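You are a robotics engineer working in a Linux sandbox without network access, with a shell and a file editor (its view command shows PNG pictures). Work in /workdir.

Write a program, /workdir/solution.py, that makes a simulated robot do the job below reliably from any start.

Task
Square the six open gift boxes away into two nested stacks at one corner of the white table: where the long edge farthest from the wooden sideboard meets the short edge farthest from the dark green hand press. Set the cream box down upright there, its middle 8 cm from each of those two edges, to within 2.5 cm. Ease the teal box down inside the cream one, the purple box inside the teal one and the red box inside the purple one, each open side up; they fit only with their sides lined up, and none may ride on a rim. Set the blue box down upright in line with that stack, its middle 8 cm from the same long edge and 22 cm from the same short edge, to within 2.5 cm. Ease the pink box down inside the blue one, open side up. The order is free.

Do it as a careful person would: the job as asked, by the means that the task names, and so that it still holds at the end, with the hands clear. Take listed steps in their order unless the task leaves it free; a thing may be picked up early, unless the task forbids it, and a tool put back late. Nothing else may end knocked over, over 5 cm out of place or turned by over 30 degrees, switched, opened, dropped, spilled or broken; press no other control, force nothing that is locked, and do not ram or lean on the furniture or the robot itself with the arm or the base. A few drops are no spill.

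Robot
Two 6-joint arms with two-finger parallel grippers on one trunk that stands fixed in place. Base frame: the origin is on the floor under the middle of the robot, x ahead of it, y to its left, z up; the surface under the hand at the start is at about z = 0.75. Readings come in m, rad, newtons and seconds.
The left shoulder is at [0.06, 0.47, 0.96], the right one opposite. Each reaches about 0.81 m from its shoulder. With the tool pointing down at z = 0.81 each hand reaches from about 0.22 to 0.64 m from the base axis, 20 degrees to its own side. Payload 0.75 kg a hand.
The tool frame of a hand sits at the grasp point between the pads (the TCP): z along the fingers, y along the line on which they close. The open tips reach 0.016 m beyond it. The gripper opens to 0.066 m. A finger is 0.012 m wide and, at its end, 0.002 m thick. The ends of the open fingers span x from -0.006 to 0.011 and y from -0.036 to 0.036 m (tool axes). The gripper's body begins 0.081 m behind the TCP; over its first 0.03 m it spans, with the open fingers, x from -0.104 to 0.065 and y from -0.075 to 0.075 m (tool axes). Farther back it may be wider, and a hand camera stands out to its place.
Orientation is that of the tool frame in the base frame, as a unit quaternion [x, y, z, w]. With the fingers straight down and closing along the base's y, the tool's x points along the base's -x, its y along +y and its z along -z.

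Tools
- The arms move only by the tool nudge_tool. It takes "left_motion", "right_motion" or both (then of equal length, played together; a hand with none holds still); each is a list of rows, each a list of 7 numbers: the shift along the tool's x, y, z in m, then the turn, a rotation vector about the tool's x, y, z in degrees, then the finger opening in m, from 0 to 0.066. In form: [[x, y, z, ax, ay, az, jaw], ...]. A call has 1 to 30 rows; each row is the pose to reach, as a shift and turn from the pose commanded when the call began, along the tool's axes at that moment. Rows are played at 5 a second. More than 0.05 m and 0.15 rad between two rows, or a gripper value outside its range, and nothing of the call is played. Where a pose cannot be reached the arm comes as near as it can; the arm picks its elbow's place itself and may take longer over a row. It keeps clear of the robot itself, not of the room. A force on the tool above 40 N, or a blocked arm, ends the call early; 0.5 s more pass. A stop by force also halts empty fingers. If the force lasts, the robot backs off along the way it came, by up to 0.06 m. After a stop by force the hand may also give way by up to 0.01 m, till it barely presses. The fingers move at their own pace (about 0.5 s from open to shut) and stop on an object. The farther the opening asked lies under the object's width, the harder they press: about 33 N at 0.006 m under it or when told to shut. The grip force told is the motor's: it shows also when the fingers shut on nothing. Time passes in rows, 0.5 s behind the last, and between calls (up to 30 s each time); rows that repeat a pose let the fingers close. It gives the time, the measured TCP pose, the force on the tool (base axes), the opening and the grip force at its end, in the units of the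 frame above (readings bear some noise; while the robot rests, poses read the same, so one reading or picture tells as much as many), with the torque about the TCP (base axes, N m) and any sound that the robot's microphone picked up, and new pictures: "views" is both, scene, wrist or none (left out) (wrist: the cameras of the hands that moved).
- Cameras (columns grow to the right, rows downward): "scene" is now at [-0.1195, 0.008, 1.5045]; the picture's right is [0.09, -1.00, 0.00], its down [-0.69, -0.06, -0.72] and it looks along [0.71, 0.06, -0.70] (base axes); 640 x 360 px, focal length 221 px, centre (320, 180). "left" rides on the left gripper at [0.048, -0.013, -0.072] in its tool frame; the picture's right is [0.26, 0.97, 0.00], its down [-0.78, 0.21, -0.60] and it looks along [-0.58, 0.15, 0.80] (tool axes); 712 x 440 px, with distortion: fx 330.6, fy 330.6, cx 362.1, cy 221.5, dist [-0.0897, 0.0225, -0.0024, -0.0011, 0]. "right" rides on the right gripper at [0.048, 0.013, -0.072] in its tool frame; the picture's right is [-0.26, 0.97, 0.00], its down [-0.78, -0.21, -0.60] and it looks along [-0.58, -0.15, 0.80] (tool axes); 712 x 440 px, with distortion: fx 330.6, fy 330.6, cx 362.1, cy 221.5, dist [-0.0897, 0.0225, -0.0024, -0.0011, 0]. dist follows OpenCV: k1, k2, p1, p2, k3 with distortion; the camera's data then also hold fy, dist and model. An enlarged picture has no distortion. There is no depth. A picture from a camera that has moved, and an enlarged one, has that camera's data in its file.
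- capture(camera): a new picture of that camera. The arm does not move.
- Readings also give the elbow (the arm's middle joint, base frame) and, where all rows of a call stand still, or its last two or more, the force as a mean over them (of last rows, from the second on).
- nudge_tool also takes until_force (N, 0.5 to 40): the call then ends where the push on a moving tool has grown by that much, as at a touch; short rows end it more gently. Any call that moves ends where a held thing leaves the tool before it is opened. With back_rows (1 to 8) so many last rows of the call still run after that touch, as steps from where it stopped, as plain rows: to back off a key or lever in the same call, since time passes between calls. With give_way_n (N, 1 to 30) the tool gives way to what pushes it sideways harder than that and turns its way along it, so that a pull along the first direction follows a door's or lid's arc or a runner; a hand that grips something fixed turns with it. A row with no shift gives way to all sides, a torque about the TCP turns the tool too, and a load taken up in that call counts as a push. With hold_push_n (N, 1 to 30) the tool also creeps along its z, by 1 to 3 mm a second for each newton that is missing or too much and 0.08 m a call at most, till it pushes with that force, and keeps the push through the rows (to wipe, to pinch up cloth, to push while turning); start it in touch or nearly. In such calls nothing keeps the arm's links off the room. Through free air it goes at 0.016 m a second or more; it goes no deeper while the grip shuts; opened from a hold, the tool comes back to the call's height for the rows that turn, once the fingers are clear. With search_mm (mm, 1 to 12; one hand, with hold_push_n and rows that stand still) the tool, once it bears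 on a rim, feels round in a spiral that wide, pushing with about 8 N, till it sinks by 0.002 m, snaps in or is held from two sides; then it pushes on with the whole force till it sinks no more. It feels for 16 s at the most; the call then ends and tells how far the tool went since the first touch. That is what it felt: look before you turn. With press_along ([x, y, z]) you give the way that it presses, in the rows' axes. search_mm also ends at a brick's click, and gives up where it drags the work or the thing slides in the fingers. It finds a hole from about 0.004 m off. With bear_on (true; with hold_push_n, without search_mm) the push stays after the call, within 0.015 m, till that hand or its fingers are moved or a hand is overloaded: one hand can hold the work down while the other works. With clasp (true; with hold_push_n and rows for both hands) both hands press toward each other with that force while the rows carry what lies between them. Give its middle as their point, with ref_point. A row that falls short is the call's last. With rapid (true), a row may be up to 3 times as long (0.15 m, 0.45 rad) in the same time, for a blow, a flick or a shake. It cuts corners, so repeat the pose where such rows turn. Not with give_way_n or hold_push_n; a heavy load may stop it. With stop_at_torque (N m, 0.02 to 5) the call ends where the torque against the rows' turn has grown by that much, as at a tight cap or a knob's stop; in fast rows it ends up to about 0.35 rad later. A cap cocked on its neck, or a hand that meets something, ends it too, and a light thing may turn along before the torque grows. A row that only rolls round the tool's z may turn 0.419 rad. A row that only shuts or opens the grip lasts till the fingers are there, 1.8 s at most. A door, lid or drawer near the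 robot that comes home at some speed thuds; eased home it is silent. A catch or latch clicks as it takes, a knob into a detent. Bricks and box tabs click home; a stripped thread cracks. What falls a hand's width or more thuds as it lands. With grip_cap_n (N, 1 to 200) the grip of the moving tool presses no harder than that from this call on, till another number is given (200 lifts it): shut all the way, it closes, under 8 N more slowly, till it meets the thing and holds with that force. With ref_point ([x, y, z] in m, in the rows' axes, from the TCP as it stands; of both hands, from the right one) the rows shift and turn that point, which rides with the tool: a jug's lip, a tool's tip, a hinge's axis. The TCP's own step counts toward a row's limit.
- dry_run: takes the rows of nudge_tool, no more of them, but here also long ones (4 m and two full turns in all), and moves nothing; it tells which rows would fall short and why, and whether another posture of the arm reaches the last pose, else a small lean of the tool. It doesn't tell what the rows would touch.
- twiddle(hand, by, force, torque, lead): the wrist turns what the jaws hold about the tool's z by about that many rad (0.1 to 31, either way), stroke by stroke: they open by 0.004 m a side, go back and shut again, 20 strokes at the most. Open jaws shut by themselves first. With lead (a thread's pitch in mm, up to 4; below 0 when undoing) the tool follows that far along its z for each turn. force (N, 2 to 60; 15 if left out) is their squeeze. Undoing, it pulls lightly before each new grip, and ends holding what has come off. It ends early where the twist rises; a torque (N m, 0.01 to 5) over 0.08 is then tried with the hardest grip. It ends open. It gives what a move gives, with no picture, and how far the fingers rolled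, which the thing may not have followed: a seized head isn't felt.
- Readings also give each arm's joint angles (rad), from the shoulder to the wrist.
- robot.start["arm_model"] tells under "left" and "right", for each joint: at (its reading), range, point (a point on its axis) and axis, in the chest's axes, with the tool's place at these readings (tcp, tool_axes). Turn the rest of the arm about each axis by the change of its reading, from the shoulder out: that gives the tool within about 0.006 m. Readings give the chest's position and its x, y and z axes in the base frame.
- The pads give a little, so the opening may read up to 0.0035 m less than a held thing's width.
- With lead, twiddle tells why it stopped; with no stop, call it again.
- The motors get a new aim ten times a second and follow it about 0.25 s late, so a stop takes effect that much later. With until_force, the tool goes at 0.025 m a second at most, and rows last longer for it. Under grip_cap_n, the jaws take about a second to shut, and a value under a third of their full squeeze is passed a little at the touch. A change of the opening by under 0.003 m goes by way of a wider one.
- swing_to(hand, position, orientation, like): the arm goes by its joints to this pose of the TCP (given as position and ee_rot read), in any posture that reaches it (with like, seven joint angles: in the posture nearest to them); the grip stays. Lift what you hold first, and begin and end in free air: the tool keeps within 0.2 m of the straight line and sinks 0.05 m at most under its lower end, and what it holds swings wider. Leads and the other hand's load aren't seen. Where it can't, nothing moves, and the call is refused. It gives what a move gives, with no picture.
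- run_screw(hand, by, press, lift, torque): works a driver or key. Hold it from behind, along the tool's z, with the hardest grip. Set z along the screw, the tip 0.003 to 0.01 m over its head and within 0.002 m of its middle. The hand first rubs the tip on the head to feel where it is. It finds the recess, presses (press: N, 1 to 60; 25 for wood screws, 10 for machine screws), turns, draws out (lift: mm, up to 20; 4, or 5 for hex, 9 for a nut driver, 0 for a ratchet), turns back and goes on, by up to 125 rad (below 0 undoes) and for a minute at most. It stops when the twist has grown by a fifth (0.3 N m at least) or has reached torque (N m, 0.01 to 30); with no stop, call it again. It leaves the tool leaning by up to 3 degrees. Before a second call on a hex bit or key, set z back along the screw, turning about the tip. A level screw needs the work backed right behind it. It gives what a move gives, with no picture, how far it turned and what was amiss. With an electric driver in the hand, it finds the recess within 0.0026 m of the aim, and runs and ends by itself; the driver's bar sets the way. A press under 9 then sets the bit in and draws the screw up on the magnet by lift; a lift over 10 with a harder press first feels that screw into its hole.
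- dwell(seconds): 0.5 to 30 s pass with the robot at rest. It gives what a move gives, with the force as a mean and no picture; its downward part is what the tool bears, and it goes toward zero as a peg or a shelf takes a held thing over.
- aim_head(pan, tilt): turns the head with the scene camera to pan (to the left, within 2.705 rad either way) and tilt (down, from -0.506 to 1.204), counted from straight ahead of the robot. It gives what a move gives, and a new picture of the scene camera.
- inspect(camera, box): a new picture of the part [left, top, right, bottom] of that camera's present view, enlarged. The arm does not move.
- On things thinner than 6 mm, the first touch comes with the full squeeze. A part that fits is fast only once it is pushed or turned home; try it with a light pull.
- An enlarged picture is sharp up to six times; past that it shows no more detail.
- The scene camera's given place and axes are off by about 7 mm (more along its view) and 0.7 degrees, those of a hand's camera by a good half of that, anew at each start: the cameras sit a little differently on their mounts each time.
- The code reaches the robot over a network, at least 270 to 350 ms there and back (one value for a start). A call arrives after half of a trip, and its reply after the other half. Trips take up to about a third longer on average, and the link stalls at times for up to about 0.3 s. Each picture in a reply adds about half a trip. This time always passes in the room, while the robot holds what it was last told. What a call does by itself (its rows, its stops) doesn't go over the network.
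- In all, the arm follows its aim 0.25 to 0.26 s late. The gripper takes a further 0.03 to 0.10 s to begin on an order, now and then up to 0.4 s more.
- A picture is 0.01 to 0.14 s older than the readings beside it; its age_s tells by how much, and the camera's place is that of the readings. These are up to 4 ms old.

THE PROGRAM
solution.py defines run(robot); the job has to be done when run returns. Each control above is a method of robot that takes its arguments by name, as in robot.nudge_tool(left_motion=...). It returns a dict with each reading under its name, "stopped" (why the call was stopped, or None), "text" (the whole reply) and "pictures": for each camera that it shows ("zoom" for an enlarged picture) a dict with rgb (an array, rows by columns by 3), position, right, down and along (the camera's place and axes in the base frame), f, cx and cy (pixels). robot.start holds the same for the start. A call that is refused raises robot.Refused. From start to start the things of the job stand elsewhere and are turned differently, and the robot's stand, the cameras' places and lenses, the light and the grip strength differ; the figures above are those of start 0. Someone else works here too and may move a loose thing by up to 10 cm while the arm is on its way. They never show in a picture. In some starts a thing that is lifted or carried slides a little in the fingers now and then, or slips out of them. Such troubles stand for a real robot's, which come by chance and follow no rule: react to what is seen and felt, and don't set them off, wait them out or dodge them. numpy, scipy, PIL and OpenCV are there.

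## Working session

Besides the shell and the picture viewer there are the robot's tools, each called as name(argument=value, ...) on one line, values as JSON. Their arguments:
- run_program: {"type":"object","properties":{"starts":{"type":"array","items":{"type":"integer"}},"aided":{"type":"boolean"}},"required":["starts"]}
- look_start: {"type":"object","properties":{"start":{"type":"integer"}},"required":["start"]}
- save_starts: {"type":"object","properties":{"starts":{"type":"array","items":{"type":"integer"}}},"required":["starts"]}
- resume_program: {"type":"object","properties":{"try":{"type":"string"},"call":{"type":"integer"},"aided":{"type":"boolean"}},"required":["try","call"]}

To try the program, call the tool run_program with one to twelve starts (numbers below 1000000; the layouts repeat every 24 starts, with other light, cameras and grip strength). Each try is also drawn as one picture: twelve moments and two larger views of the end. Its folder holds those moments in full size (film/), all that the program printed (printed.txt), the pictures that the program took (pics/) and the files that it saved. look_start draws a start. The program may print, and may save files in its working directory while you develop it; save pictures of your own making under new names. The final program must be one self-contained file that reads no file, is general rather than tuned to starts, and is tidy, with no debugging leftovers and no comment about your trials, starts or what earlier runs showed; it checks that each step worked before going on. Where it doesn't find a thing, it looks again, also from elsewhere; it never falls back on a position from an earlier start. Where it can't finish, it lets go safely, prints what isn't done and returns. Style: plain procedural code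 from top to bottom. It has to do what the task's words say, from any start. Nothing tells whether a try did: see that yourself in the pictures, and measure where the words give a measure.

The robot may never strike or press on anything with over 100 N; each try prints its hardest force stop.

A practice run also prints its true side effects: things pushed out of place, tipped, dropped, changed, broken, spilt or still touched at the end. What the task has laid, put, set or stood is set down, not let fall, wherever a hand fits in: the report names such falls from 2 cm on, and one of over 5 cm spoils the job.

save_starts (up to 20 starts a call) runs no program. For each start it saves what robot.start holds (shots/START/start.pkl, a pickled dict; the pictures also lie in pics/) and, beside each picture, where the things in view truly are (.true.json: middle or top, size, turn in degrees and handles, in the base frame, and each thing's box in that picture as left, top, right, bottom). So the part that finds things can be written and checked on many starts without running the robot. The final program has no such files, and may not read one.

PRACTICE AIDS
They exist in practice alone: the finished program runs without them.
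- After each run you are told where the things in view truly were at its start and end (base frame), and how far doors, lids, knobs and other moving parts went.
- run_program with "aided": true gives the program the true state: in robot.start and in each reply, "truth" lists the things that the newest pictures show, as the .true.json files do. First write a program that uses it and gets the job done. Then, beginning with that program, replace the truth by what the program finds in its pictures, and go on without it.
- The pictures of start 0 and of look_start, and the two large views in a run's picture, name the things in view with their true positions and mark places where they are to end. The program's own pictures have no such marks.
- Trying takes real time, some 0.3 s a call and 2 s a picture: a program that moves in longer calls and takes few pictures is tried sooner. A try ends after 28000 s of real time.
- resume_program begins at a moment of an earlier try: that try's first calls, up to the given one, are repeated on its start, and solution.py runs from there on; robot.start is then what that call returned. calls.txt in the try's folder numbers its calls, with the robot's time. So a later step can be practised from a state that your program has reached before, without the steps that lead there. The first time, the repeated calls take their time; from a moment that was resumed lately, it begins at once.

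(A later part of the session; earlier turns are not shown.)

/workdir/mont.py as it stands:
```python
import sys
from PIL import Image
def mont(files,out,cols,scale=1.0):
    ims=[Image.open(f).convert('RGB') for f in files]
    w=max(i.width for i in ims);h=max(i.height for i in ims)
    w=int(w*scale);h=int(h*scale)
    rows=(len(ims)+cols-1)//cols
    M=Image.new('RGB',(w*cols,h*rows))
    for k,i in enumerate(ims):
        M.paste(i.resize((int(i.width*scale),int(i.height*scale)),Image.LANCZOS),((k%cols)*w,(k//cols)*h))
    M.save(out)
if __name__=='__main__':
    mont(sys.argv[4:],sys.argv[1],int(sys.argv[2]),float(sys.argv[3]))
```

run_program(starts=[2406,2407,2408,2409,2410,2411,2412,2413,2414,2415], aided=false)

```text
start 2406: the program ran to its end; ended at 482 s after 227 calls; force stops 0; side effects: none; picture: runs/024_start2406/film.png
truly, at the start (base frame, m): large gift box middle [0.341, 0.11, 0.771], turned -90.0 degrees; table front strip top [0.41, -0.7, 0.75], turned -90.0 degrees; wide gift box middle [0.498, 0.238, 0.773], turned -179.0 degrees; spare box top [0.341, 0.11, 0.754], turned -90.0 degrees; tall gift box middle [0.502, 0.088, 0.778], turned 88.0 degrees; stock box top [0.498, 0.238, 0.754], turned -179.0 degrees; small gift box middle [0.402, -0.112, 0.768], turned -173.0 degrees; medium gift box middle [0.629, 0.143, 0.773], turned -102.0 degrees; small gift box middle [0.523, -0.06, 0.768], turned -40.0 degrees; stock box top [0.629, 0.143, 0.754], turned -102.0 degrees; resin pendant middle [0.613, -0.076, 0.752], turned -110.0 degrees; resin pendant middle [0.613, -0.145, 0.752], turned -60.0 degrees
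truly, at the end (base frame, m): large gift box middle [0.361, 0.2, 0.771], turned -90.0 degrees; table front strip top [0.41, -0.7, 0.75], turned -90.0 degrees; wide gift box middle [0.363, 0.199, 0.777], turned 180.0 degrees; spare box top [0.361, 0.2, 0.754], turned -90.0 degrees; tall gift box middle [0.363, 0.2, 0.786], turned 90.0 degrees; stock box top [0.363, 0.199, 0.758], turned 180.0 degrees; small gift box middle [0.363, 0.199, 0.78], turned -180.0 degrees; stock box top [0.363, 0.2, 0.762], turned 90.0 degrees; medium gift box middle [0.362, 0.057, 0.773], turned -90.0 degrees; small gift box middle [0.362, 0.058, 0.772], turned 0.0 degrees; stock box top [0.362, 0.057, 0.754], turned -90.0 degrees; stray pony bead middle [0.585, -0.3, 0.752], turned -90.0 degrees; metal bangle middle [0.625, -0.24, 0.753], turned -90.0 degrees; ring dish middle [0.635, -0.375, 0.762], turned -90.0 degrees; resin pendant middle [0.613, -0.145, 0.752], turned -60.0 degrees; white triangle scoop middle [0.6, -0.527, 0.77], turned 116.0 degrees
truly, parts that move: uv lamp start key slides from 0 (shut) to 2 (open) mm: -0 at the start, -0 to -0 on the way, -0 at the end; uv lamp tray slides from 0 (shut) to 95 (open) mm: 0 at the start, 0 to 0 on the way, 0 at the end
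Setback: the cream box is not where it was

start 2407: the program ran to its end; ended at 578 s after 267 calls; force stops 0; side effects: none; picture: runs/024_start2407/film.png
truly, at the start (base frame, m): large gift box middle [0.42, 0.155, 0.771], turned 103.0 degrees; table front strip top [0.46, -0.65, 0.75], turned -90.0 degrees; wide gift box middle [0.542, 0.289, 0.773], turned 0.0 degrees; spare box top [0.42, 0.155, 0.754], turned 103.0 degrees; tall gift box middle [0.579, 0.124, 0.778], turned 10.0 degrees; stock box top [0.542, 0.289, 0.754], turned 0.0 degrees; small gift box middle [0.413, -0.097, 0.768], turned 65.0 degrees; medium gift box middle [0.68, 0.283, 0.773], turned 70.0 degrees; small gift box middle [0.562, -0.027, 0.768], turned 101.0 degrees; stock box top [0.68, 0.283, 0.754], turned 70.0 degrees
truly, at the end (base frame, m): large gift box middle [0.406, 0.25, 0.771], turned 90.0 degrees; table front strip top [0.46, -0.65, 0.75], turned -90.0 degrees; wide gift box middle [0.408, 0.249, 0.777], turned 0.0 degrees; spare box top [0.406, 0.25, 0.754], turned 90.0 degrees; tall gift box middle [0.408, 0.248, 0.786], turned -1.0 degrees; stock box top [0.408, 0.249, 0.758], turned 0.0 degrees; small gift box middle [0.407, 0.246, 0.78], turned 89.0 degrees; stock box top [0.408, 0.248, 0.762], turned -1.0 degrees; medium gift box middle [0.411, 0.106, 0.773], turned 90.0 degrees; small gift box middle [0.412, 0.106, 0.772], turned 90.0 degrees; stock box top [0.411, 0.106, 0.754], turned 90.0 degrees; stray pony bead middle [0.635, -0.25, 0.752], turned -90.0 degrees
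truly, parts that move: uv lamp start key slides from 0 (shut) to 2 (open) mm: -0 at the start, -0 to -0 on the way, -0 at the end; uv lamp tray slides from 0 (shut) to 95 (open) mm: 0 at the start, 0 to 0 on the way, 0 at the end
Setback: the cream box is not seen in the hand

start 2408: the program ran to its end; ended at 526 s after 250 calls; force stops 0; side effects: none; picture: runs/024_start2408/film.png
truly, at the start (base frame, m): large gift box middle [0.295, 0.019, 0.771], turned 55.0 degrees; wide gift box middle [0.484, 0.166, 0.773], turned -138.0 degrees; spare box top [0.295, 0.019, 0.754], turned 55.0 degrees; tall gift box middle [0.471, 0.013, 0.778], turned 8.0 degrees; stock box top [0.484, 0.166, 0.754], turned -138.0 degrees; small gift box middle [0.274, -0.164, 0.768], turned -50.0 degrees; stock box top [0.471, 0.013, 0.754], turned 8.0 degrees; medium gift box middle [0.684, 0.158, 0.773], turned -157.0 degrees; small gift box middle [0.461, -0.111, 0.768], turned 173.0 degrees; stock box top [0.684, 0.158, 0.754], turned -157.0 degrees; resin pendant middle [0.563, -0.126, 0.752], turned -110.0 degrees; resin pendant middle [0.573, -0.161, 0.752], turned -85.0 degrees; resin pendant middle [0.563, -0.196, 0.752], turned -60.0 degrees; metal bangle middle [0.575, -0.29, 0.753], turned -90.0 degrees; uv lamp start key middle [0.68, -0.03, 0.829], slid to -0.0 (shut 0.0, open 0.002); uv lamp tray middle [0.688, 0.01, 0.768], slid to 0.0 (shut 0.0, open 0.095)
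truly, at the end (base frame, m): large gift box middle [0.309, 0.152, 0.771], turned 91.0 degrees; table front strip top [0.36, -0.75, 0.75], turned -90.0 degrees; wide gift box middle [0.31, 0.151, 0.777], turned -179.0 degrees; spare box top [0.309, 0.152, 0.754], turned 91.0 degrees; tall gift box middle [0.309, 0.152, 0.786], turned 1.0 degrees; stock box top [0.31, 0.151, 0.758], turned -179.0 degrees; small gift box middle [0.309, 0.152, 0.78], turned -89.0 degrees; stock box top [0.309, 0.152, 0.762], turned 1.0 degrees; medium gift box middle [0.31, 0.008, 0.773], turned 180.0 degrees; small gift box middle [0.31, 0.009, 0.772], turned 180.0 degrees; stock box top [0.31, 0.008, 0.754], turned 180.0 degrees; stray pony bead middle [0.535, -0.35, 0.752], turned -90.0 degrees; metal bangle middle [0.575, -0.29, 0.753], turned -90.0 degrees; resin pendant middle [0.563, -0.196, 0.752], turned -60.0 degrees; ring dish middle [0.585, -0.425, 0.762], turned -90.0 degrees; resin pendant middle [0.573, -0.161, 0.752], turned -85.0 degrees
truly, parts that move: uv lamp start key slides from 0 (shut) to 2 (open) mm: -0 at the start, -0 to -0 on the way, -0 at the end; uv lamp tray slides from 0 (shut) to 95 (open) mm: 0 at the start, 0 to 0 on the way, 0 at the end

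start 2409: the program ran to its end; ended at 486 s after 235 calls; force stops 0; side effects: none; picture: runs/024_start2409/film.png
truly, at the start (base frame, m): large gift box middle [0.347, 0.127, 0.771], turned -9.0 degrees; table front strip top [0.41, -0.65, 0.75], turned -90.0 degrees; wide gift box middle [0.498, 0.255, 0.773], turned -180.0 degrees; spare box top [0.347, 0.127, 0.754], turned -9.0 degrees; tall gift box middle [0.531, 0.087, 0.778], turned 168.0 degrees; stock box top [0.498, 0.255, 0.754], turned -180.0 degrees; small gift box middle [0.331, -0.083, 0.768], turned -155.0 degrees; stock box top [0.531, 0.087, 0.754], turned 168.0 degrees; medium gift box middle [0.656, 0.272, 0.773], turned 48.0 degrees; small gift box middle [0.469, -0.059, 0.768], turned -109.0 degrees; stock box top [0.656, 0.272, 0.754], turned 48.0 degrees; resin pendant middle [0.613, -0.026, 0.752], turned -110.0 degrees; resin pendant middle [0.613, -0.095, 0.752], turned -60.0 degrees; resin pendant middle [0.623, -0.061, 0.752], turned -85.0 degrees; metal bangle middle [0.625, -0.19, 0.753], turned -90.0 degrees
truly, at the end (base frame, m): large gift box middle [0.354, 0.25, 0.771], turned 1.0 degrees; table front strip top [0.41, -0.65, 0.75], turned -90.0 degrees; wide gift box middle [0.355, 0.25, 0.777], turned -179.0 degrees; spare box top [0.354, 0.25, 0.754], turned 1.0 degrees; tall gift box middle [0.356, 0.248, 0.786], turned -179.0 degrees; stock box top [0.355, 0.25, 0.758], turned -179.0 degrees; small gift box middle [0.355, 0.247, 0.78], turned -179.0 degrees; stock box top [0.356, 0.248, 0.762], turned -179.0 degrees; medium gift box middle [0.359, 0.108, 0.773], turned 90.0 degrees; small gift box middle [0.359, 0.106, 0.772],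 turned -90.0 degrees; stock box top [0.359, 0.108, 0.754], turned 90.0 degrees; stray pony bead middle [0.585, -0.25, 0.752], turned -90.0 degrees; finger ring middle [0.633, -0.31, 0.76], turned -90.0 degrees; white triangle scoop middle [0.6, -0.477, 0.77], turned 116.0 degrees; finger ring middle [0.634, -0.341, 0.76], turned -50.0 degrees; ring dish middle [0.635, -0.325, 0.762], turned -90.0 degrees
truly, parts that move: uv lamp start key slides from 0 (shut) to 2 (open) mm: -0 at the start, -0 to -0 on the way, -0 at the end; uv lamp tray slides from 0 (shut) to 95 (open) mm: 0 at the start, 0 to 0 on the way, 0 at the end
Setback: the blue box is not where it was

start 2410: the program ran to its end; ended at 498 s after 241 calls; force stops 0; side effects: none; picture: runs/024_start2410/film.png
truly, at the start (base frame, m): large gift box middle [0.362, 0.004, 0.771], turned -3.0 degrees; table front strip top [0.41, -0.65, 0.75], turned -90.0 degrees; wide gift box middle [0.5, 0.25, 0.773], turned -90.0 degrees; spare box top [0.362, 0.004, 0.754], turned -3.0 degrees; tall gift box middle [0.5, 0.096, 0.778], turned 142.0 degrees; stock box top [0.5, 0.25, 0.754], turned -90.0 degrees; small gift box middle [0.362, -0.163, 0.768], turned 152.0 degrees; stock box top [0.5, 0.096, 0.754], turned 142.0 degrees; medium gift box middle [0.612, 0.27, 0.773], turned 175.0 degrees; small gift box middle [0.478, -0.105, 0.768], turned 98.0 degrees; stock box top [0.612, 0.27, 0.754], turned 175.0 degrees; resin pendant middle [0.613, -0.026, 0.752], turned -110.0 degrees; resin pendant middle [0.613, -0.096, 0.752], turned -60.0 degrees; resin pendant middle [0.623, -0.061, 0.752], turned -85.0 degrees; metal bangle middle [0.625, -0.19, 0.753], turned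 -90.0 degrees; uv lamp start key middle [0.73, 0.07, 0.829], slid to -0.0 (shut 0.0, open 0.002)
truly, at the end (base frame, m): large gift box middle [0.354, 0.251, 0.771], turned 0.0 degrees; table front strip top [0.41, -0.65, 0.75], turned -90.0 degrees; wide gift box middle [0.356, 0.251, 0.777], turned -90.0 degrees; spare box top [0.354, 0.251, 0.754], turned 0.0 degrees; tall gift box middle [0.358, 0.251, 0.786], turned -180.0 degrees; stock box top [0.356, 0.251, 0.758], turned -90.0 degrees; small gift box middle [0.358, 0.251, 0.78], turned -180.0 degrees; stock box top [0.358, 0.251, 0.762], turned -180.0 degrees; medium gift box middle [0.359, 0.11, 0.773], turned -180.0 degrees; small gift box middle [0.359, 0.11, 0.772], turned 90.0 degrees; stock box top [0.359, 0.11, 0.754], turned -180.0 degrees; stray pony bead middle [0.585, -0.25, 0.752], turned -90.0 degrees; white triangle scoop middle [0.6, -0.477, 0.77], turned 116.0 degrees; finger ring middle [0.633, -0.31, 0.76], turned -90.0 degrees; finger ring middle [0.634, -0.341, 0.76], turned -50.0 degrees; ring dish middle [0.635, -0.325, 0.762], turned -90.0 degrees
truly, parts that move: uv lamp start key slides from 0 (shut) to 2 (open) mm: -0 at the start, -0 to -0 on the way, -0 at the end; uv lamp tray slides from 0 (shut) to 95 (open) mm: 0 at the start, 0 to 0 on the way, 0 at the end
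Setback: the red box is not where it was

start 2411: the program ran to its end; ended at 427 s after 215 calls; force stops 0; side effects: none; picture: runs/024_start2411/film.png
truly, at the start (base frame, m): large gift box middle [0.336, 0.176, 0.771], turned -74.0 degrees; table front strip top [0.41, -0.65, 0.75], turned -90.0 degrees; wide gift box middle [0.526, 0.26, 0.773], turned 106.0 degrees; spare box top [0.336, 0.176, 0.754], turned -74.0 degrees; tall gift box middle [0.498, 0.131, 0.778], turned 5.0 degrees; stock box top [0.526, 0.26, 0.754], turned 106.0 degrees; small gift box middle [0.35, -0.046, 0.768], turned -123.0 degrees; medium gift box middle [0.699, 0.282, 0.773], turned 37.0 degrees; small gift box middle [0.487, -0.025, 0.768], turned -106.0 degrees; stock box top [0.699, 0.282, 0.754], turned 37.0 degrees; resin pendant middle [0.613, -0.026, 0.752], turned -110.0 degrees; resin pendant middle [0.613, -0.096, 0.752], turned -60.0 degrees; resin pendant middle [0.623, -0.061, 0.752], turned -85.0 degrees
truly, at the end (base frame, m): large gift box middle [0.359, 0.252, 0.771], turned -90.0 degrees; table front strip top [0.41, -0.65, 0.75], turned -90.0 degrees; wide gift box middle [0.361, 0.253, 0.777], turned 90.0 degrees; spare box top [0.359, 0.252, 0.754], turned -90.0 degrees; tall gift box middle [0.362, 0.253, 0.786], turned 0.0 degrees; stock box top [0.361, 0.253, 0.758], turned 90.0 degrees; small gift box middle [0.362, 0.252, 0.78], turned -90.0 degrees; stock box top [0.362, 0.253, 0.762], turned 0.0 degrees; medium gift box middle [0.36, 0.112, 0.773], turned 0.0 degrees; small gift box middle [0.361, 0.113, 0.772], turned -90.0 degrees; stock box top [0.36, 0.112, 0.754], turned 0.0 degrees; stray pony bead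 middle [0.585, -0.25, 0.752], turned -90.0 degrees; finger ring middle [0.633, -0.31, 0.76], turned -90.0 degrees; white triangle scoop middle [0.6, -0.477, 0.77], turned 116.0 degrees; finger ring middle [0.634, -0.341, 0.76], turned -50.0 degrees; ring dish middle [0.635, -0.325, 0.762], turned -90.0 degrees
truly, parts that move: uv lamp start key slides from 0 (shut) to 2 (open) mm: -0 at the start, -0 to -0 on the way, -0 at the end; uv lamp tray slides from 0 (shut) to 95 (open) mm: 0 at the start, 0 to 0 on the way, 0 at the end

start 2412: the program ran to its end; ended at 495 s after 239 calls; force stops 0; side effects: none; picture: runs/024_start2412/film.png
truly, at the start (base frame, m): large gift box middle [0.272, 0.035, 0.771], turned 93.0 degrees; table front strip top [0.36, -0.7, 0.75], turned -90.0 degrees; wide gift box middle [0.453, 0.232, 0.773], turned -95.0 degrees; spare box top [0.272, 0.035, 0.754], turned 93.0 degrees; tall gift box middle [0.482, 0.077, 0.778], turned -132.0 degrees; stock box top [0.453, 0.232, 0.754], turned -95.0 degrees; small gift box middle [0.285, -0.195, 0.768], turned -143.0 degrees; stock box top [0.482, 0.077, 0.754], turned -132.0 degrees; medium gift box middle [0.605, 0.221, 0.773], turned -16.0 degrees; small gift box middle [0.46, -0.102, 0.768], turned 137.0 degrees; stock box top [0.605, 0.221, 0.754], turned -16.0 degrees; resin pendant middle [0.563, -0.076, 0.752], turned -110.0 degrees; resin pendant middle [0.563, -0.146, 0.752], turned -60.0 degrees; resin pendant middle [0.573, -0.111, 0.752], turned -85.0 degrees; metal bangle middle [0.575, -0.24, 0.753], turned -90.0 degrees; uv lamp start key middle [0.68, 0.02, 0.829], slid to -0.0 (shut 0.0, open 0.002)
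truly, at the end (base frame, m): large gift box middle [0.316, 0.197, 0.771], turned 90.0 degrees; table front strip top [0.36, -0.7, 0.75], turned -90.0 degrees; wide gift box middle [0.318, 0.198, 0.777], turned -90.0 degrees; spare box top [0.316, 0.197, 0.754], turned 90.0 degrees; tall gift box middle [0.317, 0.198, 0.786], turned -91.0 degrees; stock box top [0.318, 0.198, 0.758], turned -90.0 degrees; small gift box middle [0.317, 0.198, 0.78], turned -180.0 degrees; stock box top [0.317, 0.198, 0.762], turned -91.0 degrees; medium gift box middle [0.31, 0.058, 0.773], turned 0.0 degrees; small gift box middle [0.31, 0.057, 0.772], turned 180.0 degrees; stock box top [0.31, 0.058, 0.754], turned 0.0 degrees; stray pony bead middle [0.535, -0.3, 0.752], turned -90.0 degrees; metal bangle middle [0.575, -0.24, 0.753], turned -90.0 degrees; finger ring middle [0.583, -0.36, 0.76], turned -90.0 degrees; ring dish middle [0.585, -0.375, 0.762], turned -90.0 degrees; resin pendant middle [0.563, -0.146, 0.752], turned -60.0 degrees
truly, parts that move: uv lamp start key slides from 0 (shut) to 2 (open) mm: -0 at the start, -0 to -0 on the way, -0 at the end; uv lamp tray slides from 0 (shut) to 95 (open) mm: 0 at the start, 0 to 0 on the way, 0 at the end
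Setback: the cream box is not between the fingers
Setback: the left arm was stopped: stopped in row 1 (left hand): the held thing left the tool; the commanded pose is now the measured one
Setback: the red box is not where it was

start 2413: the program ran to its end; ended at 463 s after 220 calls; force stops 0; side effects: none; picture: runs/024_start2413/film.png
truly, at the start (base frame, m): large gift box middle [0.354, -0.093, 0.771], turned -9.0 degrees; table front strip top [0.41, -0.75, 0.75], turned -90.0 degrees; wide gift box middle [0.492, 0.126, 0.773], turned -91.0 degrees; spare box top [0.354, -0.093, 0.754], turned -9.0 degrees; tall gift box middle [0.525, -0.007, 0.778], turned 1.0 degrees; stock box top [0.492, 0.126, 0.754], turned -91.0 degrees; small gift box middle [0.374, -0.233, 0.768], turned 63.0 degrees; medium gift box middle [0.616, 0.12, 0.773], turned -163.0 degrees; small gift box middle [0.509, -0.165, 0.768], turned 47.0 degrees; stock box top [0.616, 0.12, 0.754], turned -163.0 degrees; resin pendant middle [0.613, -0.126, 0.752], turned -110.0 degrees; resin pendant middle [0.613, -0.196, 0.752], turned -60.0 degrees; resin pendant middle [0.623, -0.161, 0.752], turned -85.0 degrees; metal bangle middle [0.625, -0.29, 0.753], turned -90.0 degrees
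truly, at the end (base frame, m): large gift box middle [0.358, 0.149, 0.771], turned 0.0 degrees; table front strip top [0.41, -0.75, 0.75], turned -90.0 degrees; wide gift box middle [0.358, 0.149, 0.777], turned -90.0 degrees; spare box top [0.358, 0.149, 0.754], turned 0.0 degrees; tall gift box middle [0.36, 0.149, 0.786], turned 0.0 degrees; stock box top [0.358, 0.149, 0.758], turned -90.0 degrees; small gift box middle [0.36, 0.148, 0.78], turned 90.0 degrees; stock box top [0.36, 0.149, 0.762], turned 0.0 degrees; medium gift box middle [0.36, 0.008, 0.773], turned 179.0 degrees; small gift box middle [0.361, 0.006, 0.772], turned 89.0 degrees; stock box top [0.36, 0.008, 0.754], turned 179.0 degrees; stray pony bead middle [0.585, -0.35, 0.752], turned -90.0 degrees; metal bangle middle [0.625, -0.29, 0.753], turned -90.0 degrees; resin pendant middle [0.613, -0.196, 0.752], turned -60.0 degrees; resin pendant middle [0.623, -0.161, 0.752], turned -85.0 degrees; ring dish middle [0.635, -0.425, 0.762], turned -90.0 degrees
truly, parts that move: uv lamp start key slides from 0 (shut) to 2 (open) mm: -0 at the start, -0 to -0 on the way, -0 at the end; uv lamp tray slides from 0 (shut) to 95 (open) mm: 0 at the start, 0 to 0 on the way, 0 at the end
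Setback: the cream box is not where it was

start 2414: the program ran to its end; ended at 443 s after 214 calls; force stops 0; side effects: none; picture: runs/024_start2414/film.png
truly, at the start (base frame, m): large gift box middle [0.318, -0.017, 0.771], turned -154.0 degrees; table front strip top [0.36, -0.7, 0.75], turned -90.0 degrees; wide gift box middle [0.461, 0.182, 0.773], turned -92.0 degrees; spare box top [0.318, -0.017, 0.754], turned -154.0 degrees; tall gift box middle [0.46, 0.06, 0.778], turned -90.0 degrees; stock box top [0.461, 0.182, 0.754], turned -92.0 degrees; small gift box middle [0.374, -0.195, 0.768], turned -33.0 degrees; stock box top [0.46, 0.06, 0.754], turned -90.0 degrees; medium gift box middle [0.601, 0.233, 0.773], turned -108.0 degrees; small gift box middle [0.461, -0.065, 0.768], turned 45.0 degrees; stock box top [0.601, 0.233, 0.754], turned -108.0 degrees; resin pendant middle [0.563, -0.076, 0.752], turned -110.0 degrees; resin pendant middle [0.563, -0.146, 0.752], turned -60.0 degrees; resin pendant middle [0.573, -0.111, 0.752], turned -85.0 degrees
truly, at the end (base frame, m): large gift box middle [0.309, 0.201, 0.771], turned 180.0 degrees; table front strip top [0.36, -0.7, 0.75], turned -90.0 degrees; wide gift box middle [0.311, 0.199, 0.777], turned -90.0 degrees; spare box top [0.309, 0.201, 0.754], turned 180.0 degrees; tall gift box middle [0.311, 0.197, 0.786], turned -90.0 degrees; stock box top [0.311, 0.199, 0.758], turned -90.0 degrees; small gift box middle [0.312, 0.196, 0.78], turned 0.0 degrees; stock box top [0.311, 0.197, 0.762], turned -90.0 degrees; medium gift box middle [0.31, 0.059, 0.773], turned -90.0 degrees; small gift box middle [0.309, 0.057, 0.772], turned 90.0 degrees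; stock box top [0.31, 0.059, 0.754], turned -90.0 degrees; stray pony bead middle [0.535, -0.3, 0.752], turned -90.0 degrees; metal bangle middle [0.575, -0.24, 0.753], turned -90.0 degrees; finger ring middle [0.583, -0.36, 0.76], turned -90.0 degrees; ring dish middle [0.585, -0.375, 0.762], turned -90.0 degrees; resin pendant middle [0.563, -0.146, 0.752], turned -60.0 degrees
truly, parts that move: uv lamp start key slides from 0 (shut) to 2 (open) mm: -0 at the start, -0 to -0 on the way, -0 at the end; uv lamp tray slides from 0 (shut) to 95 (open) mm: 0 at the start, 0 to 0 on the way, 0 at the end

start 2415: the program ran to its end; ended at 622 s after 277 calls; force stops 0; side effects: none; picture: runs/024_start2415/film.png
truly, at the start (base frame, m): large gift box middle [0.334, 0.087, 0.771], turned -180.0 degrees; table front strip top [0.41, -0.7, 0.75], turned -90.0 degrees; wide gift box middle [0.488, 0.226, 0.773], turned 81.0 degrees; spare box top [0.334, 0.087, 0.754], turned -180.0 degrees; tall gift box middle [0.497, 0.064, 0.778], turned -86.0 degrees; stock box top [0.488, 0.226, 0.754], turned 81.0 degrees; small gift box middle [0.32, -0.091, 0.768], turned 126.0 degrees; stock box top [0.497, 0.064, 0.754], turned -86.0 degrees; medium gift box middle [0.628, 0.14, 0.773], turned 91.0 degrees; small gift box middle [0.475, -0.052, 0.768], turned -111.0 degrees
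truly, at the end (base frame, m): large gift box middle [0.362, 0.197, 0.771], turned -180.0 degrees; table front strip top [0.41, -0.7, 0.75], turned -90.0 degrees; wide gift box middle [0.362, 0.195, 0.777], turned 90.0 degrees; spare box top [0.362, 0.197, 0.754], turned -180.0 degrees; tall gift box middle [0.363, 0.197, 0.786], turned -90.0 degrees; stock box top [0.362, 0.195, 0.758], turned 90.0 degrees; small gift box middle [0.363, 0.197, 0.78], turned 91.0 degrees; stock box top [0.363, 0.197, 0.762], turned -90.0 degrees; medium gift box middle [0.36, 0.055, 0.773], turned 90.0 degrees; small gift box middle [0.361, 0.055, 0.772], turned -90.0 degrees; stock box top [0.36, 0.055, 0.754], turned 90.0 degrees; stray pony bead middle [0.585, -0.3, 0.752], turned -90.0 degrees; metal bangle middle [0.625, -0.24, 0.753], turned -90.0 degrees; finger ring middle [0.633, -0.36, 0.76], turned -90.0 degrees; ring dish middle [0.635, -0.375, 0.762], turned -90.0 degrees; resin pendant middle [0.613, -0.146, 0.752], turned -60.0 degrees
truly, parts that move: uv lamp start key slides from 0 (shut) to 2 (open) mm: -0 at the start, -0 to -0 on the way, -0 at the end; uv lamp tray slides from 0 (shut) to 95 (open) mm: 0 at the start, 0 to 0 on the way, 0 at the end
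Setback: the left arm was stopped: stopped in row 11 (left hand): the held thing left the tool; the commanded pose is now the measured one
Setback: the blue box is not where it was
```

```bash
cd /workdir/runs/024_start2407; ls pics | grep png | head -45 | tr '\n' ' '; head -45 calls.txt | tr '\n' ';'; cd pics; python3 /workdir/mont.py /workdir/v/a.png 4 0.55 $(ls *.png | sed -n 11,26p)
```

```text
000_left.png 000_right.png 000_scene.png 001_scene.png 008_zoom.png 009_zoom.png 011_zoom.png 012_left.png 014_left.png 015_left.png 017_left.png 018_left.png 020_left.png 021_left.png 022_left.png 024_zoom.png 025_zoom.png 027_zoom.png 028_zoom.png 039_zoom.png 040_zoom.png 041_zoom.png 045_left.png 046_left.png 048_left.png 049_left.png 051_left.png 052_left.png 053_left.png 055_left.png 056_zoom.png 057_zoom.png 060_zoom.png 061_zoom.png 063_zoom.png 064_zoom.png 072_zoom.png 073_zoom.png 074_zoom.png 075_left.png 077_left.png 078_left.png 080_left.png 081_left.png 082_left.png 1 2.2 s aim_head;2 8.8 s nudge_tool;3 9.9 s swing_to;4 16.1 s nudge_tool;5 17.2 s swing_to;6 17.5 s inspect;7 22.6 s inspect;8 25.0 s inspect;9 32.7 s nudge_tool;10 37.1 s nudge_tool;11 39.9 s nudge_tool;12 42.6 s nudge_tool;13 45.0 s nudge_tool;14 47.5 s nudge_tool;15 49.4 s nudge_tool;16 52.2 s nudge_tool;17 52.8 s inspect;18 53.4 s inspect;19 56.2 s nudge_tool;20 56.5 s inspect;21 57.0 s inspect;22 61.2 s nudge_tool;23 63.7 s nudge_tool;24 65.4 s nudge_tool;25 67.8 s nudge_tool;26 70.4 s nudge_tool;27 75.3 s nudge_tool;28 76.5 s swing_to;29 76.8 s inspect;30 78.8 s inspect;31 80.9 s inspect;32 88.8 s nudge_tool;33 90.3 s nudge_tool;34 94.7 s nudge_tool;35 97.5 s nudge_tool;36 100.4 s nudge_tool;37 102.7 s nudge_tool;38 105.0 s nudge_tool;39 107.4 s nudge_tool;40 110.2 s nudge_tool;41 110.8 s inspect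;42 111.4 s inspect;43 114.1 s nudge_tool;44 114.5 s inspect;45 115.1 s inspect;
```

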